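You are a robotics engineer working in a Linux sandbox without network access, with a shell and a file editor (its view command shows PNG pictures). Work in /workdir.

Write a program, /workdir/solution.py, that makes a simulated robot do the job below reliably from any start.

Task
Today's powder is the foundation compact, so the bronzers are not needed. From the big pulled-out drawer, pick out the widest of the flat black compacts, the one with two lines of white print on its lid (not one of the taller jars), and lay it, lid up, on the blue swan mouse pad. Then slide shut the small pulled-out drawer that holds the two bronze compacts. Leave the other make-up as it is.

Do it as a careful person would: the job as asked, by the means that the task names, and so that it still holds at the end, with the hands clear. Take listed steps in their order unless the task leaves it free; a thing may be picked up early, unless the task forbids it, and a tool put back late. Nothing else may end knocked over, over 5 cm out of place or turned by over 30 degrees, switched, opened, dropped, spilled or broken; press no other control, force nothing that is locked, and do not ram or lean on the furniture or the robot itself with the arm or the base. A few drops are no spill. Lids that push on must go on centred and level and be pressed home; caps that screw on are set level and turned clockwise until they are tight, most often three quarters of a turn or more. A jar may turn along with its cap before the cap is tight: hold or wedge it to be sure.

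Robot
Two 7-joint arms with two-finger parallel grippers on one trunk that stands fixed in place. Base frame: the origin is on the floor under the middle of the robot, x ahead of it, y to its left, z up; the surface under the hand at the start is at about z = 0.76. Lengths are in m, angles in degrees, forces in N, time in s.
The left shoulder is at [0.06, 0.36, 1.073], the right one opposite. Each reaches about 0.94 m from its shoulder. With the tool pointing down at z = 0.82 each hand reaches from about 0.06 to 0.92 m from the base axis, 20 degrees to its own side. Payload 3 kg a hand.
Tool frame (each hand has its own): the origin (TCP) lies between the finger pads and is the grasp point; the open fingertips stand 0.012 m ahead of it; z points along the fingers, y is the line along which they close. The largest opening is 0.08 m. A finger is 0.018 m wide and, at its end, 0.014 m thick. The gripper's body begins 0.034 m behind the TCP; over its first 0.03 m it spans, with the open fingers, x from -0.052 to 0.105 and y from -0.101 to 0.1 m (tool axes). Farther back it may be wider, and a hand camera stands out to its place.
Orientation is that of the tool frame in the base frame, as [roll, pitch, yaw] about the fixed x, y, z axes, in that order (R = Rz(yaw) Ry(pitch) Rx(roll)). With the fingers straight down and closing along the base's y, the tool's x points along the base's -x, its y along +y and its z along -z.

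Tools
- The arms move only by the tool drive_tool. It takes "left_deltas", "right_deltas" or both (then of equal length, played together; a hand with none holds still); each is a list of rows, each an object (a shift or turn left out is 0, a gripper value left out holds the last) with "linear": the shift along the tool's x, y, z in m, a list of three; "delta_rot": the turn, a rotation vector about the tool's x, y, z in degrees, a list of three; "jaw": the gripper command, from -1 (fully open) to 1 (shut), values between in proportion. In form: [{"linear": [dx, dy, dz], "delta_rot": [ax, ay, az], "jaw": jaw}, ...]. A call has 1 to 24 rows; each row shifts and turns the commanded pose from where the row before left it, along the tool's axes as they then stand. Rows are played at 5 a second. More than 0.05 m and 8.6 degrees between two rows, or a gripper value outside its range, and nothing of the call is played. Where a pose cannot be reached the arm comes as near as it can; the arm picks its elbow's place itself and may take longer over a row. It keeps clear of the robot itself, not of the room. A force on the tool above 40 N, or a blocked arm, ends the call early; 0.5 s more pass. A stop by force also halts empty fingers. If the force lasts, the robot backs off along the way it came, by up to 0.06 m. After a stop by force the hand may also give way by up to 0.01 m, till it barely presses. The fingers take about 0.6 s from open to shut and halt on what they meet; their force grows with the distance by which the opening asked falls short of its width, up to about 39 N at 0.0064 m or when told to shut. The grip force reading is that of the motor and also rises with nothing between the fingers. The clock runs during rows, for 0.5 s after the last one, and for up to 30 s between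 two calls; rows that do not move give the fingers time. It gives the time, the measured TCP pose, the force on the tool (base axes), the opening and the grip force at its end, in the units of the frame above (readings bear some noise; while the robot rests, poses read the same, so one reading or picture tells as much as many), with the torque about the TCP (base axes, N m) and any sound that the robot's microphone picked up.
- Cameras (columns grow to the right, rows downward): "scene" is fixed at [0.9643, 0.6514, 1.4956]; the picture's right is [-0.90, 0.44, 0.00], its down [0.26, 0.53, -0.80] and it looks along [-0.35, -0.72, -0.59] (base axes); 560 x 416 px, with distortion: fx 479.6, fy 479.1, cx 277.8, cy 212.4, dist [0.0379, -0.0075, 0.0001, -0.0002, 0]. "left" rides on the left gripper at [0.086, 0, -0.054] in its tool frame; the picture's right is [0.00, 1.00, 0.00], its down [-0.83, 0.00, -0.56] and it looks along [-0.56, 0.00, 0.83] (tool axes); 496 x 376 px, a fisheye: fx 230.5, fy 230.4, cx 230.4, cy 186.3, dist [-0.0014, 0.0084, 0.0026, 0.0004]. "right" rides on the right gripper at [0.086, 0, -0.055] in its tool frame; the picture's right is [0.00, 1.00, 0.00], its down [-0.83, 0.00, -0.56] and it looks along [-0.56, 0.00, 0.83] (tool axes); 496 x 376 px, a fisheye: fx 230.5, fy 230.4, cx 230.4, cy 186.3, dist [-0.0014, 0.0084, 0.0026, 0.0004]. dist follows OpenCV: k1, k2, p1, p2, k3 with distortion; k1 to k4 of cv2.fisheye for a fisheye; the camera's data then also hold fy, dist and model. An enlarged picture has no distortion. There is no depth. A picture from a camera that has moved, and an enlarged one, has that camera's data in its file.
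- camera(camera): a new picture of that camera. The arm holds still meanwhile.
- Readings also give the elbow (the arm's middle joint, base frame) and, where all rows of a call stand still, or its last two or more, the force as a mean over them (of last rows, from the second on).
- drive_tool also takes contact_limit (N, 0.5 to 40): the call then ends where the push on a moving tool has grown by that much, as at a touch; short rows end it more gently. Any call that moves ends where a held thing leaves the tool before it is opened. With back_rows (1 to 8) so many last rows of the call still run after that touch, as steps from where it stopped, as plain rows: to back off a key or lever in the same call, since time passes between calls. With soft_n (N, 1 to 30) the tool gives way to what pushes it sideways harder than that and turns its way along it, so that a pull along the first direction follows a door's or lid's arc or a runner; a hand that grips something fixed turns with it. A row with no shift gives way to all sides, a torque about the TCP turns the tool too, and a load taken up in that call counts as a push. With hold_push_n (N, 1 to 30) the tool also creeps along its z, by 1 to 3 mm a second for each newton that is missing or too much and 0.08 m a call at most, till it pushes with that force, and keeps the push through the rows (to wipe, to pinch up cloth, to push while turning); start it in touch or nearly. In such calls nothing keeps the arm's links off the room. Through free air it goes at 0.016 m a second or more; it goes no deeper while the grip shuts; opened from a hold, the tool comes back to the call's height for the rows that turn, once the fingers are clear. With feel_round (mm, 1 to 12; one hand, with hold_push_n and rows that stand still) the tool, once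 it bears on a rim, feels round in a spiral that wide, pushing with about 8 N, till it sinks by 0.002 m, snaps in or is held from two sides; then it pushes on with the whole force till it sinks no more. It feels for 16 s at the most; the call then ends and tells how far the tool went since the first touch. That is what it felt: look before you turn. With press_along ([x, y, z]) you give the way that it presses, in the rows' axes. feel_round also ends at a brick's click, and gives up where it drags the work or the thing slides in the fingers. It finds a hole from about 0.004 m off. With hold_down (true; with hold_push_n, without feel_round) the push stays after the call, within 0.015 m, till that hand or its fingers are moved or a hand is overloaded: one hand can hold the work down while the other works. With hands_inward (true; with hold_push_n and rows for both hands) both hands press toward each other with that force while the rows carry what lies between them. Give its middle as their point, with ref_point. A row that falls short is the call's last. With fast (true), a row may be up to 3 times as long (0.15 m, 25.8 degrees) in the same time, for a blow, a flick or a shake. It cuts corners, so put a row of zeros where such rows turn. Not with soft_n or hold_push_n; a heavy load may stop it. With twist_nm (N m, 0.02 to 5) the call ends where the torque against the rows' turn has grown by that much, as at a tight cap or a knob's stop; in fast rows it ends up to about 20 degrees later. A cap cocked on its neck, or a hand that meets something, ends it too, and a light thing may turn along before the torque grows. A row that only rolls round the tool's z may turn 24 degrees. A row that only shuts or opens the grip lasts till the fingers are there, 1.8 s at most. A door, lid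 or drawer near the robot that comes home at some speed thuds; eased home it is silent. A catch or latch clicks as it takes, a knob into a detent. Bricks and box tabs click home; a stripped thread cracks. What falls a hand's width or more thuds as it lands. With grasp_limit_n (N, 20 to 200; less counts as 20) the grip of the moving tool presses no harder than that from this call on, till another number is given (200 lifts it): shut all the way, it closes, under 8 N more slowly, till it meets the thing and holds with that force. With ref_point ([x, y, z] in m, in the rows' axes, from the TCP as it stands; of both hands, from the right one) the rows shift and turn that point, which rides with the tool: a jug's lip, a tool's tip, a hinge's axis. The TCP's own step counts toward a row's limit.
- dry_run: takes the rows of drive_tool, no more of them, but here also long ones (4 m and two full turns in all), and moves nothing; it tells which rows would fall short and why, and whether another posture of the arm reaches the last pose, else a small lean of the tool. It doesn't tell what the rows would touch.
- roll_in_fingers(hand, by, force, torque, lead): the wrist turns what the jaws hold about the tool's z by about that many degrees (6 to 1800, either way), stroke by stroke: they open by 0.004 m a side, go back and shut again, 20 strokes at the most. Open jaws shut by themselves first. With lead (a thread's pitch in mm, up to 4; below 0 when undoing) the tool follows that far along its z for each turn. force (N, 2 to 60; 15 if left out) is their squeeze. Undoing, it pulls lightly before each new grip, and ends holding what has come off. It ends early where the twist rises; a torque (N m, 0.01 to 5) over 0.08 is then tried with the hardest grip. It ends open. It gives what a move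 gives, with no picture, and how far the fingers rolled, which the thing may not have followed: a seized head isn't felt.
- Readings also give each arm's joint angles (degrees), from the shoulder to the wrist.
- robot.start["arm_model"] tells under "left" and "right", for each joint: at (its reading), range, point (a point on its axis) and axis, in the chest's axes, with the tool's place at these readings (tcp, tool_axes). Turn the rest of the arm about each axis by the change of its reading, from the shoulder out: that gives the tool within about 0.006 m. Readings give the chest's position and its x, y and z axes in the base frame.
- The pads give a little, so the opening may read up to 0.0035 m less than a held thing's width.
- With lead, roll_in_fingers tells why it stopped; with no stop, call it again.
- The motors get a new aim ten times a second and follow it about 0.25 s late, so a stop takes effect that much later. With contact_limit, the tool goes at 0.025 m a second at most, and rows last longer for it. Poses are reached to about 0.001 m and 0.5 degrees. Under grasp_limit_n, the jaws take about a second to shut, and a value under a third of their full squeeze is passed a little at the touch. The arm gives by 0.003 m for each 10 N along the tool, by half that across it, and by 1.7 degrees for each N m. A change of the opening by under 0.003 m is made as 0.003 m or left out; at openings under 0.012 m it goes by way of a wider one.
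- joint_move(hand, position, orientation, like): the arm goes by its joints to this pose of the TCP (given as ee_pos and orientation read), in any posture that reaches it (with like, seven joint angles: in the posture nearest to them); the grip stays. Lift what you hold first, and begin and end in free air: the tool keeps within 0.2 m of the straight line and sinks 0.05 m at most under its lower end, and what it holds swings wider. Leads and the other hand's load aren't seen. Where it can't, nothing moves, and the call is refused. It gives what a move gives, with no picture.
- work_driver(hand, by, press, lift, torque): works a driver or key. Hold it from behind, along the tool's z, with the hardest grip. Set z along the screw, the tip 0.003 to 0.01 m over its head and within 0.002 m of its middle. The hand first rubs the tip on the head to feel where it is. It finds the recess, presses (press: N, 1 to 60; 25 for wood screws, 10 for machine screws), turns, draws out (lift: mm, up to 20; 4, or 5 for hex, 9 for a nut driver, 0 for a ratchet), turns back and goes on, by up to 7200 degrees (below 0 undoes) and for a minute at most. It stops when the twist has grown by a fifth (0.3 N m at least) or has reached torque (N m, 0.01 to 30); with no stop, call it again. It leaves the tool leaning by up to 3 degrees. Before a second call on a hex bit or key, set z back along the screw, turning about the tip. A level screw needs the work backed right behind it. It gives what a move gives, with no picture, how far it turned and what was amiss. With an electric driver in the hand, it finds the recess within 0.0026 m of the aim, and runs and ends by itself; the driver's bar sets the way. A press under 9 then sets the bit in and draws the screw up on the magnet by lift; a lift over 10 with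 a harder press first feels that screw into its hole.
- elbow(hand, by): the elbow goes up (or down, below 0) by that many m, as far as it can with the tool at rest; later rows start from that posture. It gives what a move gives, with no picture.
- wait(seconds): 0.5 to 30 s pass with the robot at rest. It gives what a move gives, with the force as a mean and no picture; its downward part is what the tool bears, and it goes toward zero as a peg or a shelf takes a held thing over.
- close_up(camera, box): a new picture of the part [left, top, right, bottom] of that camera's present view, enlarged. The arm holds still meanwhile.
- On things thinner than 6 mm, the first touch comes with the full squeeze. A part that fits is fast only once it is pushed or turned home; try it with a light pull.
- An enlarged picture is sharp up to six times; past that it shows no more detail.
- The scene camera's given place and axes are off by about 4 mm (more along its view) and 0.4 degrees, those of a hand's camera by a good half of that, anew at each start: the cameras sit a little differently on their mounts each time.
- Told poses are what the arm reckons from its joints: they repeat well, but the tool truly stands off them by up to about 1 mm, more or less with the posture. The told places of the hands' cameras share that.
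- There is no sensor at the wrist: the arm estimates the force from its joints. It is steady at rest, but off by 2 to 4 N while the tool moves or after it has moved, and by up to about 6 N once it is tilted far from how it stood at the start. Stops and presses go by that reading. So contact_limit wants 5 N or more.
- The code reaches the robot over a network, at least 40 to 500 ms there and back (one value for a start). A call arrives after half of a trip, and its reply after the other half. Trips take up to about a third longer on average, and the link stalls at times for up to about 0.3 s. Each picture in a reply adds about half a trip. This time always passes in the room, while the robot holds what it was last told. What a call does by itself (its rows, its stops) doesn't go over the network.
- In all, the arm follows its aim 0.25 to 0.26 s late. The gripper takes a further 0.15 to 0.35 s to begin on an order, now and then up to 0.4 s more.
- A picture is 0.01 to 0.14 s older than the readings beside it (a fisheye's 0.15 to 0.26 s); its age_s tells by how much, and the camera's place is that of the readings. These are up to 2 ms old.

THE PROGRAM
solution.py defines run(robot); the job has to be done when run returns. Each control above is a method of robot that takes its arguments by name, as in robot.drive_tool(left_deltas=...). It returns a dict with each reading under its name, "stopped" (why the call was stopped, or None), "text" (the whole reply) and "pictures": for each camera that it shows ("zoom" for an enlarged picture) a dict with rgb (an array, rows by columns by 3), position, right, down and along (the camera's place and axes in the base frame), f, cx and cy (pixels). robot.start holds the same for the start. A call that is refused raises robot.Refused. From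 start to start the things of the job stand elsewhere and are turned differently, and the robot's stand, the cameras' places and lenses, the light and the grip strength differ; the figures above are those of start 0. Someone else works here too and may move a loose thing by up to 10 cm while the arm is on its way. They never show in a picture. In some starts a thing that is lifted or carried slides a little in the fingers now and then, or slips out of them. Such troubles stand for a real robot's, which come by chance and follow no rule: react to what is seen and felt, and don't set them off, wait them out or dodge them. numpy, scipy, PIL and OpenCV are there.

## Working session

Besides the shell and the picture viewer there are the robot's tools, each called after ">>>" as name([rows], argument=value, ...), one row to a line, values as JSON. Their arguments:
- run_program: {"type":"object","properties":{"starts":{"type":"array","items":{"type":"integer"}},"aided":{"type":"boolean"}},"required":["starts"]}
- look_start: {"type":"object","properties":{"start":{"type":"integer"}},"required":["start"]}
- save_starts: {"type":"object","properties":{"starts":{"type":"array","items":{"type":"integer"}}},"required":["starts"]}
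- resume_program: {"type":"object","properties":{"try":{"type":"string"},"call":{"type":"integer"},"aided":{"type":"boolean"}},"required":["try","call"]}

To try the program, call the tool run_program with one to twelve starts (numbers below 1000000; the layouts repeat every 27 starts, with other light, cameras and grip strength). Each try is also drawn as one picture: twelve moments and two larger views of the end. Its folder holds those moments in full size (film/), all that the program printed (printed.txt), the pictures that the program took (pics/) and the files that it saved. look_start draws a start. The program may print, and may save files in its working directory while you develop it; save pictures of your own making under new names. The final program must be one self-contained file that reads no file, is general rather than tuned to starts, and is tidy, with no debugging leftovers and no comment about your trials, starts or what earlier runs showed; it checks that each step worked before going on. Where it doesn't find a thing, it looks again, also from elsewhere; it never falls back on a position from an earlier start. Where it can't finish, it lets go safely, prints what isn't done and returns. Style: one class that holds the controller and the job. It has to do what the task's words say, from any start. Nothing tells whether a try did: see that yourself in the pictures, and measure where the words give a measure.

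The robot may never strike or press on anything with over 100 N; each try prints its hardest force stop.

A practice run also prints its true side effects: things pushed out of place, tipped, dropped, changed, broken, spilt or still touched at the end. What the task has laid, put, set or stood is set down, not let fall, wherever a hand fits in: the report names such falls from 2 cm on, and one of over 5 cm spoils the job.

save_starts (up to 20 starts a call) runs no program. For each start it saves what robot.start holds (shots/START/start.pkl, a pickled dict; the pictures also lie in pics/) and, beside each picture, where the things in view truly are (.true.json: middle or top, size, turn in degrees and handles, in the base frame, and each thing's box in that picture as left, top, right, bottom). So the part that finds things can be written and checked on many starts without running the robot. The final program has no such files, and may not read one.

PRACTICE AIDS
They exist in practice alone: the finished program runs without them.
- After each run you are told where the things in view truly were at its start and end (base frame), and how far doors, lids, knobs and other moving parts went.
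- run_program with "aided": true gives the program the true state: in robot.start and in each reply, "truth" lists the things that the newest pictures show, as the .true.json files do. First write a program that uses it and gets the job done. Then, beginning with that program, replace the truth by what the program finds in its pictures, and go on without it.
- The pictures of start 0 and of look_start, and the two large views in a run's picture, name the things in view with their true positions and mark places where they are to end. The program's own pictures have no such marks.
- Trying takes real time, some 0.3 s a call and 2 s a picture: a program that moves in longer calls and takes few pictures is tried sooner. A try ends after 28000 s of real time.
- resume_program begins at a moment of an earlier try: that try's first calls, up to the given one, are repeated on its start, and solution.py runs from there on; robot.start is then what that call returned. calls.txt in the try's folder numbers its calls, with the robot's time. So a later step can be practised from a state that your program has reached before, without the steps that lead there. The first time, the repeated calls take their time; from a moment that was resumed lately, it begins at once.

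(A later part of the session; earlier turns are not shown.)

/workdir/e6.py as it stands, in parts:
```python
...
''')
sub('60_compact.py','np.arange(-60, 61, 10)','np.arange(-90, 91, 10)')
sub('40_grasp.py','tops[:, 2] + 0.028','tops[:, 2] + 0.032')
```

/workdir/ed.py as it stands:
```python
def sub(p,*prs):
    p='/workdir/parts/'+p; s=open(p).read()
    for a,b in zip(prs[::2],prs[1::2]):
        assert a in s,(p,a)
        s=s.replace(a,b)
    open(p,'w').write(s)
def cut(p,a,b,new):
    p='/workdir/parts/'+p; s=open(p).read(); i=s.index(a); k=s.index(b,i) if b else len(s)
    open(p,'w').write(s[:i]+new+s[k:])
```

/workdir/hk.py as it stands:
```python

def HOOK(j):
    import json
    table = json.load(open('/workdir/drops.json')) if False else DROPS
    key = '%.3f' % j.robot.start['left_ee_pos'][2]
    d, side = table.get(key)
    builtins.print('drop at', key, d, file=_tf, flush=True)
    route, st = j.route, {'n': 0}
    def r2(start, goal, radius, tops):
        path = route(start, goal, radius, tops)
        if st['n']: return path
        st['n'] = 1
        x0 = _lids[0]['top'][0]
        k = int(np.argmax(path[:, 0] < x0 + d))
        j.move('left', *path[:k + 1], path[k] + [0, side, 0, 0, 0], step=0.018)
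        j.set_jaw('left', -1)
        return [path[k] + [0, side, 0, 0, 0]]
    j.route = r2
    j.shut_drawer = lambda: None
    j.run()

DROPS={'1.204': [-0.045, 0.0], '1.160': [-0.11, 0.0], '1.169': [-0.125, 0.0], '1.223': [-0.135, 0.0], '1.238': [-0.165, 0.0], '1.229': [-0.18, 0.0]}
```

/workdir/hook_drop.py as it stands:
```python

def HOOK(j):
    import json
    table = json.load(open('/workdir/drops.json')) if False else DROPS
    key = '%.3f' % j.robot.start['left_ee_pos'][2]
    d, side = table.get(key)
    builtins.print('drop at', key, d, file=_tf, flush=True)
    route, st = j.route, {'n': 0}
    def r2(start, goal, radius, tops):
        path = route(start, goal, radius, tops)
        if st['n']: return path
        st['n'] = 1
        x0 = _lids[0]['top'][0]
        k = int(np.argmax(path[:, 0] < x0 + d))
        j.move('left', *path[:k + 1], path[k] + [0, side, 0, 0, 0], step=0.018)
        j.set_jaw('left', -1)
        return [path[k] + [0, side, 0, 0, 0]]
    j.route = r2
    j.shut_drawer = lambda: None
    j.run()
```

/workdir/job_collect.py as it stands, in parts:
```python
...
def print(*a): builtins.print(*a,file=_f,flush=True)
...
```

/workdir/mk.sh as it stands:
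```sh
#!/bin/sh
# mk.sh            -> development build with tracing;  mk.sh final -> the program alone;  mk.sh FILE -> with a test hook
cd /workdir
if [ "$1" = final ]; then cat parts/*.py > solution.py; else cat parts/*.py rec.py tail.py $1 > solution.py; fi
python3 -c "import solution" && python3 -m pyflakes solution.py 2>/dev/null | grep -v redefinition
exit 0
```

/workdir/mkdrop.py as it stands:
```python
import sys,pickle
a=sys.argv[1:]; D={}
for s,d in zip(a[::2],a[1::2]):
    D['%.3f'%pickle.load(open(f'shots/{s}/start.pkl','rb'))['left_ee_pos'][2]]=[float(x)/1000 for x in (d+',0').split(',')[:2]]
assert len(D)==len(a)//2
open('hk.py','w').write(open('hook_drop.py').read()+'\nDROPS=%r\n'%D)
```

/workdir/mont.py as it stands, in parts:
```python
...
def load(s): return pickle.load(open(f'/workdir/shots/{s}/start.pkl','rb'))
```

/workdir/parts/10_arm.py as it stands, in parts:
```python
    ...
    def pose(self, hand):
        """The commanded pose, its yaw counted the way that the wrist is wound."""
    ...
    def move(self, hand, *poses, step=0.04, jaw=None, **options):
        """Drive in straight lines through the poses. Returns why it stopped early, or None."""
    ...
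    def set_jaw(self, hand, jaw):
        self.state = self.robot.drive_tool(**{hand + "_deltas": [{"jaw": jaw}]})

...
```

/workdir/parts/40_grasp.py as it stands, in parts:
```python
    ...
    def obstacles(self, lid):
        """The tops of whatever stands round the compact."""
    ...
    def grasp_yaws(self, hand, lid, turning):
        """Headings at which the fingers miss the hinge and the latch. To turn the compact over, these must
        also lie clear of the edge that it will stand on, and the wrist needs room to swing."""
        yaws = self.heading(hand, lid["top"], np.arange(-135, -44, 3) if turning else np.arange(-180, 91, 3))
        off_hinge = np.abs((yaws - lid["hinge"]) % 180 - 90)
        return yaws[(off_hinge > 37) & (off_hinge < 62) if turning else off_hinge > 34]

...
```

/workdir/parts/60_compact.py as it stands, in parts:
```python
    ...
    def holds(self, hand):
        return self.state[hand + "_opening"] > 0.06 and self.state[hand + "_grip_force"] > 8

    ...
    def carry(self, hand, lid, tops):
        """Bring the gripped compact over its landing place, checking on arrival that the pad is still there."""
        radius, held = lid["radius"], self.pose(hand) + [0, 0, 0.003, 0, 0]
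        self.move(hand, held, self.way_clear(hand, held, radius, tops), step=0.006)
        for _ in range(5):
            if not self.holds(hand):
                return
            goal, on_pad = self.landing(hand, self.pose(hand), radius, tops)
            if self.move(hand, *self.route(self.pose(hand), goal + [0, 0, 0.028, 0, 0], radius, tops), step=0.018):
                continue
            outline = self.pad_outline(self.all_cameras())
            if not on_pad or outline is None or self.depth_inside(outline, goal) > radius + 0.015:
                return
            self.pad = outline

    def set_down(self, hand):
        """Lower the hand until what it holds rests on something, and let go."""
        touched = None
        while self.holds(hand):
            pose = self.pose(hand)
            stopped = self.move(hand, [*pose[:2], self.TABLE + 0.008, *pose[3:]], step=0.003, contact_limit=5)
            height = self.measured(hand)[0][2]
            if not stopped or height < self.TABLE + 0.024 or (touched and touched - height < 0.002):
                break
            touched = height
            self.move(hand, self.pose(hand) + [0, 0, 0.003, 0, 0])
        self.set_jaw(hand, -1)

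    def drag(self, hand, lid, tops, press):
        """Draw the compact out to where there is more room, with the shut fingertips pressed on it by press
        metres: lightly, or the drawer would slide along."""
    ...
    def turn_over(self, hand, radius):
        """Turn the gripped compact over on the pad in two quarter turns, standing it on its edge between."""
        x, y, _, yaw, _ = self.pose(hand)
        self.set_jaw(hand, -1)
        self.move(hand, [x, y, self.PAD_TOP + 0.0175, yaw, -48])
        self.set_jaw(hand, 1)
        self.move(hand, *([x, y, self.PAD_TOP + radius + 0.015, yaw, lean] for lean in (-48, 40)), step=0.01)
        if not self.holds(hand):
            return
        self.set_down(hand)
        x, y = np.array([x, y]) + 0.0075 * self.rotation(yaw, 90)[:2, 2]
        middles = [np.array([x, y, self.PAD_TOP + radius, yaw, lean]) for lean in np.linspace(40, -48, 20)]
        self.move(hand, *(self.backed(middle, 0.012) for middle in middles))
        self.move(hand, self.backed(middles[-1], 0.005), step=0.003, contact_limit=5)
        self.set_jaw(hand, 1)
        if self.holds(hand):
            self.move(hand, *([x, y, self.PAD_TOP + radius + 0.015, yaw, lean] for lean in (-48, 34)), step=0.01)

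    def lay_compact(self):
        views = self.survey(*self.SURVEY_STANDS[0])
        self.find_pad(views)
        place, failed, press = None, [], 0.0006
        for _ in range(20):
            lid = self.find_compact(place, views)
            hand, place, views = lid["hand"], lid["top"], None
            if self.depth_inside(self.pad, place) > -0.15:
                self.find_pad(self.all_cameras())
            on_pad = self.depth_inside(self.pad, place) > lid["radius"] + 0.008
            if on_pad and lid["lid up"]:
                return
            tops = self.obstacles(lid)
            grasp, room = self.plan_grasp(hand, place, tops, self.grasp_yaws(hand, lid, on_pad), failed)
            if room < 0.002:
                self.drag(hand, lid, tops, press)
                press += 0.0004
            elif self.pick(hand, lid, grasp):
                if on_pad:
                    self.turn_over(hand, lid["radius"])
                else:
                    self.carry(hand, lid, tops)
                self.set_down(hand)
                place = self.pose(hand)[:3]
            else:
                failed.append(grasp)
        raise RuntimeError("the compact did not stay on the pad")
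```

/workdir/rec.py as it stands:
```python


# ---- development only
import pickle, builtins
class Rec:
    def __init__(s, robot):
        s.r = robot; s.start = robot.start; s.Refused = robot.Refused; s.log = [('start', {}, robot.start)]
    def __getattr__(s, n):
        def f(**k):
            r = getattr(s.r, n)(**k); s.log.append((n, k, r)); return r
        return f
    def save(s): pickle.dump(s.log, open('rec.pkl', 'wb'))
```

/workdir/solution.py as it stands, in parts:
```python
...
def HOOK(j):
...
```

```bash
cd /workdir && python3 - <<'E'
from ed import *
sub('60_compact.py','''        """Lower the hand until what it holds rests on something, and let go."""''','''        """Lower the hand until what it holds rests on something, and let go. False if it was lost before."""''',
'''            self.move(hand, self.pose(hand) + [0, 0, 0.003, 0, 0])
        self.set_jaw(hand, -1)
''','''            self.move(hand, self.pose(hand) + [0, 0, 0.003, 0, 0])
        laid = self.holds(hand)
        self.set_jaw(hand, -1)
        return laid
''',
'''        if not self.holds(hand):
            return
        self.set_down(hand)
        x, y =''','''        if not self.set_down(hand):
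            return
        x, y =''',
'place, failed, press = None, [], 0.0006','place, laid, failed, press = None, False, [], 0.0006',
'''            if on_pad and lid["lid up"]:
                return
            tops = self.obstacles(lid)
''','''            if laid and on_pad and lid["lid up"]:
                return
            tops, turning = self.obstacles(lid), on_pad and not lid["lid up"]
''','self.grasp_yaws(hand, lid, on_pad)','self.grasp_yaws(hand, lid, turning)',
'''                if on_pad:
                    self.turn_over''','''                if turning:
                    self.turn_over''',
'''                self.set_down(hand)
                place = self.pose(hand)[:3]''','''                laid = self.set_down(hand)
                place = self.pose(hand)[:3]''')
E
python3 mkdrop.py 20 -265 17 -320 && ./mk.sh hk.py
```

```text
(no output)
```

>>> run_program(starts=[20,17], aided=true)

```text
start 20: the program ran to its end; ended at 211 s after 116 calls; force stops 0; side effects: none; picture: runs/034_start20/film.png
truly, at the start (base frame, m): large black compact middle [0.718, 0.125, 0.778], turned -88.0 degrees; swan mouse pad top [0.432, 0.089, 0.764], turned 21.0 degrees; upper narrow unit middle drawer middle [0.852, -0.106, 1.008], slid to 0.15 (shut 0.0, open 0.176); sunny bronzer compact lid middle [0.828, -0.077, 1.011], turned to -0.0 degrees (shut 0.0, open 115.0); sunny bronzer compact middle [0.828, -0.077, 1.001], turned -78.0 degrees; amber bronzer compact lid middle [0.888, -0.135, 1.011], turned to -0.0 degrees (shut 0.0, open 115.0); amber bronzer compact middle [0.888, -0.135, 1.001], turned -78.0 degrees; lipstick middle [0.947, -0.147, 1.058], turned -75.0 degrees; lipstick middle [0.954, -0.091, 1.058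], turned -101.0 degrees; lipstick cap middle [0.963, -0.143, 1.058], turned -75.0 degrees; nail polish cap middle [0.937, -0.293, 0.961], turned -67.0 degrees; nail polish cap middle [0.931, -0.332, 0.961], turned -73.0 degrees; lipstick middle [0.95, -0.058, 1.058], turned -95.0 degrees; lipstick cap middle [0.971, -0.095, 1.058], turned -101.0 degrees; brush rinse bottle cap middle [0.918, -0.222, 0.913], turned -90.0 degrees; stopwatch middle [0.572, -0.217, 0.769], turned -93.0 degrees
truly, at the end (base frame, m): large black compact middle [0.438, 0.088, 0.77], turned -91.0 degrees; swan mouse pad top [0.432, 0.089, 0.764], turned 21.0 degrees; upper narrow unit middle drawer middle [0.852, -0.106, 1.008], slid to 0.15 (shut 0.0, open 0.176)
truly, parts that move: upper narrow unit middle drawer slides from 0 (shut) to 176 (open) mm: 150 at the start, 150 to 150 on the way, 150 at the end; sunny bronzer compact lid turns from 0 (shut) to 115 (open) degrees: -0 at the start, -0 to -0 on the way, -0 at the end; amber bronzer compact lid turns from 0 (shut) to 115 (open) degrees: -0 at the start, -0 to -0 on the way, -0 at the end; little peach compact lid turns from 0 (shut) to 115 (open) degrees: -0 at the start, -0 to -0 on the way, -0 at the end; lilac compact lid turns from 0 (shut) to 115 (open) degrees: -0 at the start, -0 to -0 on the way, -0 at the end; large black compact lid turns from 0 (shut) to 115 (open) degrees: -0 at the start, -0 to 0.1 on the way, -0 at the end; large unit bottom drawer slides from 0 (shut) to 306 (open) mm: 301 at the start, 300.9 to 301.1 on the way, 301.1 at the end; grey compact lid turns from 0 (shut) to 115 (open) degrees: -0 at the start, -0 to -0 on the way, -0 at the end

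start 17: the program ran to its end; ended at 160 s after 91 calls; force stops 0; side effects: none; picture: runs/034_start17/film.png
truly, at the start (base frame, m): large black compact middle [0.768, 0.075, 0.778], turned -88.0 degrees; swan mouse pad top [0.422, 0.033, 0.764], turned 15.0 degrees; upper narrow unit middle drawer middle [0.902, -0.156, 1.008], slid to 0.15 (shut 0.0, open 0.176); sunny bronzer compact lid middle [0.878, -0.127, 1.011], turned to -0.0 degrees (shut 0.0, open 115.0); sunny bronzer compact middle [0.878, -0.127, 1.001], turned -78.0 degrees; stopwatch middle [0.622, -0.267, 0.769], turned -93.0 degrees; stopwatch lanyard middle [0.574, -0.26, 0.762]; amber bronzer compact lid middle [0.938, -0.185, 1.011], turned to -0.0 degrees (shut 0.0, open 115.0); whistle middle [0.589, -0.215, 0.769], turned -100.0 degrees; amber bronzer compact middle [0.938, -0.185, 1.001], turned -78.0 degrees; stopwatch lanyard middle [0.583, -0.189, 0.763]; knotted lanyard hank middle [0.618, -0.182, 0.767], turned -98.0 degrees; lipstick middle [0.997, -0.197, 1.058], turned -75.0 degrees
truly, at the end (base frame, m): large black compact middle [0.419, 0.027, 0.77], turned -92.0 degrees; swan mouse pad top [0.422, 0.033, 0.764], turned 15.0 degrees; upper narrow unit middle drawer middle [0.902, -0.156, 1.008], slid to 0.15 (shut 0.0, open 0.176)
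truly, parts that move: upper narrow unit middle drawer slides from 0 (shut) to 176 (open) mm: 150 at the start, 150 to 150 on the way, 150 at the end; sunny bronzer compact lid turns from 0 (shut) to 115 (open) degrees: -0 at the start, -0 to -0 on the way, -0 at the end; amber bronzer compact lid turns from 0 (shut) to 115 (open) degrees: -0 at the start, -0 to -0 on the way, -0 at the end; little peach compact lid turns from 0 (shut) to 115 (open) degrees: -0 at the start, -0 to -0 on the way, -0 at the end; lilac compact lid turns from 0 (shut) to 115 (open) degrees: -0 at the start, -0 to -0 on the way, -0 at the end; large black compact lid turns from 0 (shut) to 115 (open) degrees: -0 at the start, -0 to 0.1 on the way, -0 at the end; grey compact lid turns from 0 (shut) to 115 (open) degrees: -0 at the start, -0 to -0 on the way, -0 at the end; large unit bottom drawer slides from 0 (shut) to 306 (open) mm: 301 at the start, 301 to 301 on the way, 301 at the end
```

```bash
cd /workdir && R=$(ls -d runs/034_* | xargs -n1 basename); python3 ev.py $R | cut -c1-120 | awk '/^0/{n=0} n++<16'
```

```text
034_start17 92 
   34l hold  tcp[-2, 0, 787] c[-1, -1, 778] t0
   38l free  tcp[-327, -40, 807] c[-327, -43, 770] t0
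   67l hold  tcp[-327, -43, 778] c[-327, -43, 770] t0
   74l hold  the force on the tool c tcp[-349, -48, 778] c[-349, -48, 770] t0
   75l free  tcp[-349, -48, 778] c[-349, -48, 770] t0
034_start20 117 
   33l hold  tcp[0, 1, 786] c[1, 0, 778] t0
   37l free  tcp[-270, -34, 823] c[-271, -36, 770] t0
   66l hold  tcp[-271, -34, 777] c[-270, -35, 770] t0
   68l free  the held thing left the tcp[-275, -35, 819] c[-257, -35, 770] t0
   92l hold  tcp[-258, -35, 777] c[-257, -35, 770] t0
   99l hold  the force on the tool c tcp[-281, -36, 777] c[-280, -37, 770] t0
   100l free  tcp[-281, -36, 777] c[-280, -37, 770] t0
```

```bash
cd /workdir && ./mk.sh final && cp solution.py final_v2.py && awk 'length>120' solution.py | wc -l && python3 - <<'E'
import ast,re
s=open('/workdir/solution.py').read(); t=ast.parse(s)
names=[n.name for n in ast.walk(t) if isinstance(n,ast.FunctionDef)]+re.findall(r'^    ([A-Z_]+) =',s,re.M)+[a.asname or a.name for n in t.body if isinstance(n,(ast.Import,ast.ImportFrom)) for a in n.names]
print('used once only:',[n for n in names if len(re.findall(r'\b'+n+r'\b',s))<2])
print(re.findall(r'truth|open\(|pickle|HOOK|print\(',s), len(s.splitlines()))
E
```

```text
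0
used once only: ['__init__']
['print('] 903
```

>>> run_program(starts=[200,201,202,203,204,205,206,207,208])

```text
start 200: the program ran to its end; ended at 157 s after 88 calls; force stops 0; side effects: none; picture: runs/035_start200/film.png
truly, at the start (base frame, m): large black compact middle [0.768, 0.075, 0.778], turned -88.0 degrees; swan mouse pad top [0.341, -0.156, 0.764], turned 84.0 degrees; upper narrow unit middle drawer middle [0.902, -0.156, 1.008], slid to 0.15 (shut 0.0, open 0.176); stopwatch lanyard middle [0.574, -0.26, 0.762]; stopwatch middle [0.622, -0.267, 0.769], turned -93.0 degrees; whistle middle [0.589, -0.215, 0.769], turned -100.0 degrees; stopwatch lanyard middle [0.583, -0.189, 0.763]; sunny bronzer compact lid middle [0.878, -0.127, 1.011], turned to -0.0 degrees (shut 0.0, open 115.0); knotted lanyard hank middle [0.618, -0.182, 0.767], turned -98.0 degrees; sunny bronzer compact middle [0.878, -0.127, 1.001], turned -78.0 degrees
truly, at the end (base frame, m): large black compact middle [0.336, -0.152, 0.77], turned -88.0 degrees; swan mouse pad top [0.341, -0.156, 0.764], turned 84.0 degrees; upper narrow unit middle drawer middle [1.05, -0.162, 1.008], slid to 0.0023 (shut 0.0, open 0.176)
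truly, parts that move: upper narrow unit middle drawer slides from 0 (shut) to 176 (open) mm: 150 at the start, 2.3 to 150 on the way, 2.3 at the end; sunny bronzer compact lid turns from 0 (shut) to 115 (open) degrees: -0 at the start, -0 to -0 on the way, -0 at the end; little peach compact lid turns from 0 (shut) to 115 (open) degrees: -0 at the start, -0 to -0 on the way, -0 at the end; lilac compact lid turns from 0 (shut) to 115 (open) degrees: -0 at the start, -0 to -0 on the way, -0 at the end; large black compact lid turns from 0 (shut) to 115 (open) degrees: -0 at the start, -0 to -0 on the way, -0 at the end; grey compact lid turns from 0 (shut) to 115 (open) degrees: -0 at the start, -0 to -0 on the way, -0 at the end; large unit bottom drawer slides from 0 (shut) to 306 (open) mm: 301 at the start, 301 to 301 on the way, 301 at the end; small black compact lid turns from 0 (shut) to 115 (open) degrees: -0 at the start, -0 to -0 on the way, -0 at the end

start 201: the program ran to its end; ended at 146 s after 87 calls; force stops 0; side effects: none; picture: runs/035_start201/film.png
truly, at the start (base frame, m): large black compact middle [0.718, 0.025, 0.778], turned -88.0 degrees; swan mouse pad top [0.349, -0.006, 0.764], turned -93.0 degrees; upper narrow unit middle drawer middle [0.852, -0.206, 1.008], slid to 0.15 (shut 0.0, open 0.176); little peach compact lid middle [0.624, 0.097, 0.783], turned to -0.0 degrees (shut 0.0, open 115.0); kabuki brush middle [0.713, 0.077, 0.801], turned -90.0 degrees; little peach compact middle [0.625, 0.097, 0.776], turned -110.0 degrees; perfume roller cap middle [0.931, -0.032, 1.009], turned 96.0 degrees; sunny bronzer compact lid middle [0.828, -0.177, 1.011], turned to -0.0 degrees (shut 0.0,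 open 115.0); sunny bronzer compact middle [0.828, -0.177, 1.001], turned -78.0 degrees; perfume roller cap middle [0.937, -0.057, 1.009], turned 87.0 degrees; large black compact lid middle [0.718, 0.025, 0.788], turned to -0.0 degrees (shut 0.0, open 115.0); grey compact lid middle [0.749, 0.105, 0.786], turned to -0.0 degrees (shut 0.0, open 115.0); lilac compact lid middle [0.624, -0.051, 0.788], turned to -0.0 degrees (shut 0.0, open 115.0); grey compact middle [0.748, 0.105, 0.777], turned 60.0 degrees
truly, at the end (base frame, m): large black compact middle [0.35, -0.007, 0.77], turned -88.0 degrees; swan mouse pad top [0.349, -0.006, 0.764], turned -93.0 degrees; upper narrow unit middle drawer middle [1.004, -0.212, 1.008], slid to 0.0 (shut 0.0, open 0.176)
truly, parts that move: upper narrow unit middle drawer slides from 0 (shut) to 176 (open) mm: 150 at the start, -0 to 150 on the way, 0 at the end; little peach compact lid turns from 0 (shut) to 115 (open) degrees: -0 at the start, -0 to -0 on the way, -0 at the end; sunny bronzer compact lid turns from 0 (shut) to 115 (open) degrees: -0 at the start, -0 to -0 on the way, -0 at the end; large black compact lid turns from 0 (shut) to 115 (open) degrees: -0 at the start, -0 to -0 on the way, -0 at the end; grey compact lid turns from 0 (shut) to 115 (open) degrees: -0 at the start, -0 to -0 on the way, -0 at the end; lilac compact lid turns from 0 (shut) to 115 (open) degrees: -0 at the start, -0 to -0 on the way, -0 at the end; large unit bottom drawer slides from 0 (shut) to 306 (open) mm: 301 at the start, 301 to 301 on the way, 301 at the end; small black compact lid turns from 0 (shut) to 115 (open) degrees: -0 at the start, -0 to -0 on the way, -0 at the end

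start 202: the program ran to its end; ended at 209 s after 101 calls; force stops 0; side effects: none; picture: runs/035_start202/film.png
truly, at the start (base frame, m): large black compact middle [0.818, 0.025, 0.778], turned -88.0 degrees; swan mouse pad top [0.408, -0.077, 0.764], turned -176.0 degrees; upper narrow unit middle drawer middle [0.952, -0.206, 1.008], slid to 0.15 (shut 0.0, open 0.176); little peach compact lid middle [0.724, 0.097, 0.783], turned to -0.0 degrees (shut 0.0, open 115.0); little peach compact middle [0.725, 0.097, 0.776], turned -110.0 degrees; kabuki brush middle [0.813, 0.077, 0.801], turned -90.0 degrees; lilac compact lid middle [0.724, -0.051, 0.788], turned to -0.0 degrees (shut 0.0, open 115.0); lilac compact middle [0.724, -0.051, 0.778], turned -50.0 degrees; large black compact lid middle [0.818, 0.025, 0.788], turned to -0.0 degrees (shut 0.0, open 115.0); grey compact lid middle [0.849, 0.105, 0.786], turned to -0.0 degrees (shut 0.0, open 115.0); grey compact middle [0.848, 0.105, 0.777], turned 60.0 degrees; large unit bottom drawer middle [0.854, 0.03, 0.789], slid to 0.301 (shut 0.0, open 0.306); sunny bronzer compact lid middle [0.928, -0.177, 1.011], turned to -0.0 degrees (shut 0.0, open 115.0); sunny bronzer compact middle [0.928, -0.177, 1.001], turned -78.0 degrees; perfume roller cap middle [1.031, -0.032, 1.009], turned 96.0 degrees
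truly, at the end (base frame, m): large black compact middle [0.405, -0.086, 0.77], turned -88.0 degrees; swan mouse pad top [0.408, -0.077, 0.764], turned -176.0 degrees; upper narrow unit middle drawer middle [1.103, -0.212, 1.008], slid to 0.0 (shut 0.0, open 0.176)
truly, parts that move: upper narrow unit middle drawer slides from 0 (shut) to 176 (open) mm: 150 at the start, -0 to 150 on the way, 0 at the end; little peach compact lid turns from 0 (shut) to 115 (open) degrees: -0 at the start, -0 to -0 on the way, -0 at the end; lilac compact lid turns from 0 (shut) to 115 (open) degrees: -0 at the start, -0 to -0 on the way, -0 at the end; large black compact lid turns from 0 (shut) to 115 (open) degrees: -0 at the start, -0 to -0 on the way, -0 at the end; grey compact lid turns from 0 (shut) to 115 (open) degrees: -0 at the start, -0 to -0 on the way, -0 at the end; large unit bottom drawer slides from 0 (shut) to 306 (open) mm: 301 at the start, 300.9 to 301.9 on the way, 301.9 at the end; sunny bronzer compact lid turns from 0 (shut) to 115 (open) degrees: -0 at the start, -0 to -0 on the way, -0 at the end; small black compact lid turns from 0 (shut) to 115 (open) degrees: -0 at the start, -0 to -0 on the way, -0 at the end

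start 203: the program ran to its end; ended at 215 s after 112 calls; force stops 0; side effects: none; picture: runs/035_start203/film.png
truly, at the start (base frame, m): large black compact middle [0.768, 0.075, 0.778], turned -88.0 degrees; swan mouse pad top [0.433, -0.29, 0.764], turned 99.0 degrees; upper narrow unit middle drawer middle [0.902, -0.156, 1.008], slid to 0.15 (shut 0.0, open 0.176); little peach compact lid middle [0.674, 0.147, 0.783], turned to -0.0 degrees (shut 0.0, open 115.0); kabuki brush middle [0.762, 0.127, 0.801], turned -90.0 degrees; little peach compact middle [0.675, 0.147, 0.776], turned -110.0 degrees; sunny bronzer compact lid middle [0.878, -0.127, 1.011], turned to -0.0 degrees (shut 0.0, open 115.0); sunny bronzer compact middle [0.878, -0.127, 1.001], turned -78.0 degrees; lilac compact lid middle [0.674, -0.001, 0.788], turned to -0.0 degrees (shut 0.0, open 115.0); perfume roller cap middle [0.981, 0.018, 1.009], turned 96.0 degrees; large black compact lid middle [0.768, 0.075, 0.788], turned to -0.0 degrees (shut 0.0, open 115.0); lilac compact middle [0.674, -0.001, 0.778], turned -50.0 degrees; perfume roller cap middle [0.987, -0.007, 1.009], turned 87.0 degrees; grey compact lid middle [0.799, 0.155, 0.786], turned to -0.0 degrees (shut 0.0, open 115.0)
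truly, at the end (base frame, m): large black compact middle [0.432, -0.292, 0.77], turned -87.0 degrees; swan mouse pad top [0.433, -0.29, 0.764], turned 99.0 degrees; upper narrow unit middle drawer middle [1.054, -0.162, 1.008], slid to 0.0 (shut 0.0, open 0.176)
truly, parts that move: upper narrow unit middle drawer slides from 0 (shut) to 176 (open) mm: 150 at the start, -0 to 150 on the way, 0 at the end; little peach compact lid turns from 0 (shut) to 115 (open) degrees: -0 at the start, -0 to -0 on the way, -0 at the end; sunny bronzer compact lid turns from 0 (shut) to 115 (open) degrees: -0 at the start, -0 to -0 on the way, -0 at the end; lilac compact lid turns from 0 (shut) to 115 (open) degrees: -0 at the start, -0 to -0 on the way, -0 at the end; large black compact lid turns from 0 (shut) to 115 (open) degrees: -0 at the start, -0 to -0 on the way, -0 at the end; grey compact lid turns from 0 (shut) to 115 (open) degrees: -0 at the start, -0 to -0 on the way, -0 at the end; large unit bottom drawer slides from 0 (shut) to 306 (open) mm: 301 at the start, 301 to 301.3 on the way, 301.2 at the end; small black compact lid turns from 0 (shut) to 115 (open) degrees: -0 at the start, -0 to -0 on the way, -0 at the end

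start 204: the program ran to its end; ended at 148 s after 89 calls; force stops 0; side effects: none; picture: runs/035_start204/film.png
truly, at the start (base frame, m): large black compact middle [0.718, 0.075, 0.778], turned -88.0 degrees; swan mouse pad top [0.333, -0.266, 0.764], turned 173.0 degrees; upper narrow unit middle drawer middle [0.852, -0.156, 1.008], slid to 0.15 (shut 0.0, open 0.176); sunny bronzer compact lid middle [0.828, -0.127, 1.011], turned to -0.0 degrees (shut 0.0, open 115.0)
truly, at the end (base frame, m): large black compact middle [0.333, -0.27, 0.77], turned -90.0 degrees; swan mouse pad top [0.333, -0.266, 0.764], turned 173.0 degrees; upper narrow unit middle drawer middle [1.002, -0.162, 1.008], slid to 0.0 (shut 0.0, open 0.176)
truly, parts that move: upper narrow unit middle drawer slides from 0 (shut) to 176 (open) mm: 150 at the start, -0 to 150 on the way, 0 at the end; sunny bronzer compact lid turns from 0 (shut) to 115 (open) degrees: -0 at the start, -0 to -0 on the way, -0 at the end; little peach compact lid turns from 0 (shut) to 115 (open) degrees: -0 at the start, -0 to -0 on the way, -0 at the end; lilac compact lid turns from 0 (shut) to 115 (open) degrees: -0 at the start, -0 to -0 on the way, -0 at the end; large black compact lid turns from 0 (shut) to 115 (open) degrees: -0 at the start, -0 to 0.1 on the way, -0 at the end; grey compact lid turns from 0 (shut) to 115 (open) degrees: -0 at the start, -0 to -0 on the way, -0 at the end; large unit bottom drawer slides from 0 (shut) to 306 (open) mm: 301 at the start, 301 to 301 on the way, 301 at the end; small black compact lid turns from 0 (shut) to 115 (open) degrees: -0 at the start, -0 to -0 on the way, -0 at the end

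start 205: the program ran to its end; ended at 140 s after 85 calls; force stops 0; side effects: none; picture: runs/035_start205/film.png
truly, at the start (base frame, m): large black compact middle [0.718, 0.225, 0.778], turned -88.0 degrees; swan mouse pad top [0.348, 0.123, 0.764], turned 159.0 degrees; upper narrow unit middle drawer middle [0.852, -0.006, 1.008], slid to 0.15 (shut 0.0, open 0.176); little peach compact lid middle [0.624, 0.297, 0.783], turned to -0.0 degrees (shut 0.0, open 115.0); little peach compact middle [0.625, 0.297, 0.776], turned -110.0 degrees; lilac compact lid middle [0.624, 0.149, 0.788], turned to -0.0 degrees (shut 0.0, open 115.0); kabuki brush middle [0.713, 0.277, 0.801], turned -90.0 degrees; sunny bronzer compact lid middle [0.828, 0.023, 1.011], turned to -0.0 degrees (shut 0.0, open 115.0); sunny bronzer compact middle [0.828, 0.023, 1.001], turned -78.0 degrees; lilac compact middle [0.624, 0.149, 0.778], turned -50.0 degrees; large black compact lid middle [0.718, 0.225, 0.788], turned to -0.0 degrees (shut 0.0, open 115.0)
truly, at the end (base frame, m): large black compact middle [0.352, 0.118, 0.77], turned -88.0 degrees; swan mouse pad top [0.348, 0.123, 0.764], turned 159.0 degrees; upper narrow unit middle drawer middle [1.004, -0.012, 1.008], slid to 0.0 (shut 0.0, open 0.176)
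truly, parts that move: upper narrow unit middle drawer slides from 0 (shut) to 176 (open) mm: 150 at the start, -0 to 150 on the way, 0 at the end; little peach compact lid turns from 0 (shut) to 115 (open) degrees: -0 at the start, -0 to -0 on the way, -0 at the end; lilac compact lid turns from 0 (shut) to 115 (open) degrees: -0 at the start, -0 to -0 on the way, -0 at the end; sunny bronzer compact lid turns from 0 (shut) to 115 (open) degrees: -0 at the start, -0 to -0 on the way, -0 at the end; large black compact lid turns from 0 (shut) to 115 (open) degrees: -0 at the start, -0 to -0 on the way, -0 at the end; amber bronzer compact lid turns from 0 (shut) to 115 (open) degrees: -0 at the start, -0 to -0 on the way, -0 at the end; large unit bottom drawer slides from 0 (shut) to 306 (open) mm: 301 at the start, 300.9 to 301 on the way, 300.9 at the end; grey compact lid turns from 0 (shut) to 115 (open) degrees: -0 at the start, -0 to -0 on the way, -0 at the end

start 206: the program ran to its end; ended at 186 s after 108 calls; force stops 0; side effects: none; picture: runs/035_start206/film.png
truly, at the start (base frame, m): large black compact middle [0.768, 0.075, 0.778], turned -88.0 degrees; swan mouse pad top [0.422, 0.033, 0.764], turned 15.0 degrees; upper narrow unit middle drawer middle [0.902, -0.156, 1.008], slid to 0.15 (shut 0.0, open 0.176); sunny bronzer compact lid middle [0.878, -0.127, 1.011], turned to -0.0 degrees (shut 0.0, open 115.0); sunny bronzer compact middle [0.878, -0.127, 1.001], turned -78.0 degrees; stopwatch lanyard middle [0.574, -0.26, 0.762]; whistle middle [0.589, -0.216, 0.769], turned -100.0 degrees; stopwatch middle [0.622, -0.267, 0.769], turned -94.0 degrees; stopwatch lanyard middle [0.583, -0.189, 0.763];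 knotted lanyard hank middle [0.618, -0.182, 0.767], turned -98.0 degrees; little peach compact lid middle [0.674, 0.147, 0.783], turned to -0.0 degrees (shut 0.0, open 115.0); amber bronzer compact lid middle [0.938, -0.186, 1.011], turned to -0.0 degrees (shut 0.0, open 115.0); amber bronzer compact middle [0.938, -0.186, 1.001], turned -78.0 degrees; little peach compact middle [0.675, 0.147, 0.776], turned -110.0 degrees
truly, at the end (base frame, m): large black compact middle [0.424, 0.026, 0.77], turned -92.0 degrees; swan mouse pad top [0.422, 0.033, 0.764], turned 15.0 degrees; upper narrow unit middle drawer middle [1.052, -0.162, 1.008], slid to 0.0 (shut 0.0, open 0.176)
truly, parts that move: upper narrow unit middle drawer slides from 0 (shut) to 176 (open) mm: 150 at the start, -0 to 150 on the way, 0 at the end; sunny bronzer compact lid turns from 0 (shut) to 115 (open) degrees: -0 at the start, -0 to -0 on the way, -0 at the end; little peach compact lid turns from 0 (shut) to 115 (open) degrees: -0 at the start, -0 to -0 on the way, -0 at the end; amber bronzer compact lid turns from 0 (shut) to 115 (open) degrees: -0 at the start, -0 to -0 on the way, -0 at the end; lilac compact lid turns from 0 (shut) to 115 (open) degrees: -0 at the start, -0 to -0 on the way, -0 at the end; large black compact lid turns from 0 (shut) to 115 (open) degrees: -0 at the start, -0 to -0 on the way, -0 at the end; grey compact lid turns from 0 (shut) to 115 (open) degrees: -0 at the start, -0 to -0 on the way, -0 at the end; large unit bottom drawer slides from 0 (shut) to 306 (open) mm: 301 at the start, 301 to 301.3 on the way, 301.3 at the end

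start 207: the program ran to its end; ended at 166 s after 87 calls; force stops 0; side effects: none; picture: runs/035_start207/film.png
truly, at the start (base frame, m): large black compact middle [0.718, 0.025, 0.778], turned -88.0 degrees; swan mouse pad top [0.314, 0.015, 0.764], turned -118.0 degrees; upper narrow unit middle drawer middle [0.852, -0.206, 1.008], slid to 0.15 (shut 0.0, open 0.176); perfume roller cap middle [0.931, -0.032, 1.009], turned 96.0 degrees; kabuki brush middle [0.712, 0.077, 0.801], turned -90.0 degrees; foundation bottle middle [0.963, 0.108, 0.935], turned -92.0 degrees; perfume roller cap middle [0.937, -0.057, 1.009], turned 87.0 degrees; little peach compact lid middle [0.624, 0.097, 0.783], turned to -0.0 degrees (shut 0.0, open 115.0); grey compact lid middle [0.749, 0.105, 0.786], turned to -0.0 degrees (shut 0.0, open 115.0); black powder jar lid middle [0.821, 0.094, 0.807], turned -62.0 degrees; perfume roller middle [0.965, -0.029, 1.009], turned 96.0 degrees; little peach compact middle [0.625, 0.097, 0.776], turned -110.0 degrees; foundation bottle middle [0.971, 0.053, 0.935], turned -89.0 degrees; grey compact middle [0.748, 0.105, 0.777], turned 60.0 degrees; sunny bronzer compact lid middle [0.828, -0.177, 1.011], turned to -0.0 degrees (shut 0.0, open 115.0); large black compact lid middle [0.718, 0.025, 0.788], turned to -0.0 degrees (shut 0.0, open 115.0)
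truly, at the end (base frame, m): large black compact middle [0.321, 0.014, 0.77], turned -91.0 degrees; swan mouse pad top [0.314, 0.015, 0.764], turned -118.0 degrees; upper narrow unit middle drawer middle [1.002, -0.212, 1.008], slid to 0.0001 (shut 0.0, open 0.176)
truly, parts that move: upper narrow unit middle drawer slides from 0 (shut) to 176 (open) mm: 150 at the start, 0.1 to 150 on the way, 0.1 at the end; little peach compact lid turns from 0 (shut) to 115 (open) degrees: -0 at the start, -0 to -0 on the way, -0 at the end; grey compact lid turns from 0 (shut) to 115 (open) degrees: -0 at the start, -0 to -0 on the way, -0 at the end; sunny bronzer compact lid turns from 0 (shut) to 115 (open) degrees: -0 at the start, -0 to -0 on the way, -0 at the end; large black compact lid turns from 0 (shut) to 115 (open) degrees: -0 at the start, -0 to 0.1 on the way, -0 at the end; amber bronzer compact lid turns from 0 (shut) to 115 (open) degrees: -0 at the start, -0 to -0 on the way, -0 at the end; lilac compact lid turns from 0 (shut) to 115 (open) degrees: -0 at the start, -0 to -0 on the way, -0 at the end; large unit bottom drawer slides from 0 (shut) to 306 (open) mm: 301 at the start, 301 to 301 on the way, 301 at the end

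start 208: the program ran to its end; ended at 172 s after 101 calls; force stops 0; side effects: none; picture: runs/035_start208/film.png
truly, at the start (base frame, m): large black compact middle [0.818, 0.025, 0.778], turned -88.0 degrees; swan mouse pad top [0.555, 0.005, 0.764], turned -79.0 degrees; upper narrow unit middle drawer middle [0.952, -0.206, 1.008], slid to 0.15 (shut 0.0, open 0.176); little peach compact lid middle [0.724, 0.097, 0.783], turned to -0.0 degrees (shut 0.0, open 115.0); little peach compact middle [0.725, 0.097, 0.776], turned -110.0 degrees; swan mouse pad middle [0.555, 0.005, 0.762], turned -78.0 degrees
truly, at the end (base frame, m): large black compact middle [0.553, 0.005, 0.77], turned -88.0 degrees; swan mouse pad top [0.555, 0.005, 0.764], turned -79.0 degrees; upper narrow unit middle drawer middle [1.105, -0.212, 1.008], slid to 0.0 (shut 0.0, open 0.176)
truly, parts that move: upper narrow unit middle drawer slides from 0 (shut) to 176 (open) mm: 150 at the start, -0 to 150 on the way, 0 at the end; little peach compact lid turns from 0 (shut) to 115 (open) degrees: -0 at the start, -0 to -0 on the way, -0 at the end; sunny bronzer compact lid turns from 0 (shut) to 115 (open) degrees: -0 at the start, -0 to -0 on the way, -0 at the end; lilac compact lid turns from 0 (shut) to 115 (open) degrees: -0 at the start, -0 to -0 on the way, -0 at the end; large black compact lid turns from 0 (shut) to 115 (open) degrees: -0 at the start, -0 to -0 on the way, -0 at the end; large unit bottom drawer slides from 0 (shut) to 306 (open) mm: 301 at the start, 300.8 to 301.3 on the way, 301.3 at the end; grey compact lid turns from 0 (shut) to 115 (open) degrees: -0 at the start, -0 to -0 on the way, -0 at the end; small black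 compact lid turns from 0 (shut) to 115 (open) degrees: -0 at the start, -0 to -0 on the way, -0 at the end
```

```bash
cd /workdir && ./mk.sh
```

```text
(no output)
```

>>> run_program(starts=[200,108], aided=true)

```text
start 200: the program ran to its end; ended at 158 s after 87 calls; force stops 0; side effects: none; picture: runs/036_start200/film.png
truly, at the start (base frame, m): large black compact middle [0.768, 0.075, 0.778], turned -88.0 degrees; swan mouse pad top [0.341, -0.156, 0.764], turned 84.0 degrees; upper narrow unit middle drawer middle [0.902, -0.156, 1.008], slid to 0.15 (shut 0.0, open 0.176); stopwatch lanyard middle [0.574, -0.26, 0.762]; stopwatch middle [0.622, -0.267, 0.769], turned -93.0 degrees; whistle middle [0.589, -0.215, 0.769], turned -100.0 degrees; stopwatch lanyard middle [0.583, -0.189, 0.763]; sunny bronzer compact lid middle [0.878, -0.127, 1.011], turned to -0.0 degrees (shut 0.0, open 115.0); knotted lanyard hank middle [0.618, -0.182, 0.767], turned -98.0 degrees; sunny bronzer compact middle [0.878, -0.127, 1.001], turned -78.0 degrees
truly, at the end (base frame, m): large black compact middle [0.333, -0.149, 0.77], turned -92.0 degrees; swan mouse pad top [0.341, -0.156, 0.764], turned 84.0 degrees; upper narrow unit middle drawer middle [1.052, -0.162, 1.008], slid to 0.0004 (shut 0.0, open 0.176)
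truly, parts that move: upper narrow unit middle drawer slides from 0 (shut) to 176 (open) mm: 150 at the start, 0.4 to 150 on the way, 0.4 at the end; sunny bronzer compact lid turns from 0 (shut) to 115 (open) degrees: -0 at the start, -0 to -0 on the way, -0 at the end; little peach compact lid turns from 0 (shut) to 115 (open) degrees: -0 at the start, -0 to -0 on the way, -0 at the end; lilac compact lid turns from 0 (shut) to 115 (open) degrees: -0 at the start, -0 to -0 on the way, -0 at the end; large black compact lid turns from 0 (shut) to 115 (open) degrees: -0 at the start, -0 to 0.1 on the way, -0 at the end; grey compact lid turns from 0 (shut) to 115 (open) degrees: -0 at the start, -0 to -0 on the way, -0 at the end; large unit bottom drawer slides from 0 (shut) to 306 (open) mm: 301 at the start, 300.9 to 301 on the way, 300.9 at the end; small black compact lid turns from 0 (shut) to 115 (open) degrees: -0 at the start, -0 to -0 on the way, -0 at the end

start 108: the program ran to its end; ended at 146 s after 85 calls; force stops 0; side effects: none; picture: runs/036_start108/film.png
truly, at the start (base frame, m): large black compact middle [0.768, 0.175, 0.778], turned -88.0 degrees; swan mouse pad top [0.372, 0.002, 0.764], turned -178.0 degrees; upper narrow unit middle drawer middle [0.902, -0.056, 1.008], slid to 0.15 (shut 0.0, open 0.176); perfume roller cap middle [0.981, 0.118, 1.009], turned 96.0 degrees; kabuki brush middle [0.763, 0.227, 0.801], turned -90.0 degrees; little peach compact lid middle [0.674, 0.247, 0.783], turned to -0.0 degrees (shut 0.0, open 115.0); sunny bronzer compact lid middle [0.878, -0.027, 1.011], turned to -0.0 degrees (shut 0.0, open 115.0); little peach compact middle [0.675, 0.247, 0.776], turned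 -110.0 degrees; sunny bronzer compact middle [0.878, -0.027, 1.001], turned -78.0 degrees; perfume roller cap middle [0.987, 0.093, 1.009], turned 87.0 degrees
truly, at the end (base frame, m): large black compact middle [0.366, 0.006, 0.77], turned -91.0 degrees; swan mouse pad top [0.372, 0.002, 0.764], turned -178.0 degrees; upper narrow unit middle drawer middle [1.053, -0.062, 1.008], slid to 0.0 (shut 0.0, open 0.176)
truly, parts that move: upper narrow unit middle drawer slides from 0 (shut) to 176 (open) mm: 150 at the start, -0 to 150 on the way, 0 at the end; little peach compact lid turns from 0 (shut) to 115 (open) degrees: -0 at the start, -0 to -0 on the way, -0 at the end; sunny bronzer compact lid turns from 0 (shut) to 115 (open) degrees: -0 at the start, -0 to -0 on the way, -0 at the end; lilac compact lid turns from 0 (shut) to 115 (open) degrees: -0 at the start, -0 to -0 on the way, -0 at the end; large black compact lid turns from 0 (shut) to 115 (open) degrees: -0 at the start, -0 to 0.1 on the way, -0 at the end; large unit bottom drawer slides from 0 (shut) to 306 (open) mm: 301 at the start, 300.9 to 301 on the way, 300.9 at the end; grey compact lid turns from 0 (shut) to 115 (open) degrees: -0 at the start, -0 to -0 on the way, -0 at the end; amber bronzer compact lid turns from 0 (shut) to 115 (open) degrees: -0 at the start, -0 to -0 on the way, -0 at the end
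```

```bash
cd /workdir && cat > gap.py <<'E'
import pickle,glob,numpy as np,re,sys
for d in sorted(sum((glob.glob(f'runs/{p}_*') for p in sys.argv[1:]),[])):
    L=pickle.load(open(d+'/rec.pkl','rb')); out=[]
    for l in open(d+'/trace.txt'):
        w=l.split()
        if len(w)>2 and w[2]=='find_knob':
            i=int(w[0]); k,h=np.array(eval(l.split('find_knob')[1]))
            t=[t for t in L[i][2].get('truth') or [] if t['name']=='upper narrow unit middle drawer']
            s=[v for kk,v in t[0].items() if 'slid' in kk or kk=='position' or kk=='at'] if t else None
            out.append(f"gap {1e3*(h[0]-k[0]):.1f} home-c {1e3*(h[0]-t[0]['centre'][0]) if t else 0:.1f} true {s}")
        if len(w)>2 and w[2]=='push_knob':
            i=int(w[0]); r=L[i-1][2]; out.append(f"PUSH stop={bool(r['stopped'])},{bool(L[i-2][2]['stopped'])} F{r['right_wrist_force'][0]} x{r['right_ee_pos'][0]}")
    print(d[5:],' | '.join(out))
E
python3 gap.py 016 026 032 036; tail -n1 runs/036*/trace.txt
```

```text
016_start11 gap 148.5 home-c 30.7 true [] | PUSH stop=False,False F-1.8 x0.9182 | gap 2.1 home-c -115.7 true [] | PUSH stop=False,False F-3.4 x0.9216 | gap -0.1 home-c -118.0 true []
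016_start12 gap 149.3 home-c 31.4 true [] | PUSH stop=False,False F-1.1 x0.8683 | gap 3.2 home-c -113.9 true [] | PUSH stop=False,False F-3.0 x0.8725 | gap 0.2 home-c -116.3 true []
016_start14 gap 147.9 home-c 30.8 true [] | PUSH stop=False,False F1.9 x0.9188 | gap 2.0 home-c -115.6 true []
016_start15 gap 150.9 home-c 33.8 true [] | PUSH stop=False,False F1.0 x0.8718 | gap -0.2 home-c -117.1 true []
016_start16 gap 149.1 home-c 32.9 true [] | PUSH stop=False,False F-0.8 x0.8692 | gap 1.5 home-c -114.9 true []
016_start17 gap 150.7 home-c 31.3 true [] | PUSH stop=False,False F-3.1 x0.9168 | gap 3.2 home-c -112.2 true [] | PUSH stop=False,False F-4.9 x0.9223 | gap 0.7 home-c -115.7 true []
016_start18 gap 149.5 home-c 32.8 true [] | PUSH stop=False,False F-2.5 x0.8697 | gap 0.5 home-c -116.6 true []
016_start20 gap 149.5 home-c 32.7 true [] | PUSH stop=False,False F-0.5 x0.8697 | gap 0.2 home-c -116.5 true []
026_start100 gap 150.1 home-c 33.4 true [] | PUSH stop=False,False F-3.4 x0.9723 | gap -0.3 home-c -118.1 true []
026_start104 gap 148.5 home-c 32.0 true [] | PUSH stop=False,False F-3.5 x0.8711 | gap -0.2 home-c -116.9 true []
026_start110 gap 148.5 home-c 31.1 true [] | PUSH stop=False,False F-3.1 x0.8702 | gap 0.1 home-c -117.1 true []
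032_start12 gap 149.5 home-c 31.7 true [] | PUSH stop=False,False F-1.1 x0.8724 | gap -0.6 home-c -118.1 true []
032_start15 gap 148.7 home-c 31.5 true [] | PUSH stop=False,False F0.6 x0.8717 | gap 0.4 home-c -117.8 true []
036_start108 gap 148.4 home-c 32.3 true [] | PUSH stop=False,False F-3.1 x0.9212 | gap -0.3 home-c -117.8 true []
036_start200 gap 146.4 home-c 29.9 true [] | PUSH stop=False,False F-2.6 x0.9202 | gap 0.8 home-c -118.3 true []
==> runs/036_start108/trace.txt <==
shift {left:[0.001, -0.001, -0.0008],right:[0.004, 0.0006, -0.0016]}

==> runs/036_start200/trace.txt <==
shift {left:[0.0046, -0.0012, -0.0001],right:[0.0052, -0.0018, -0.0074]}
```

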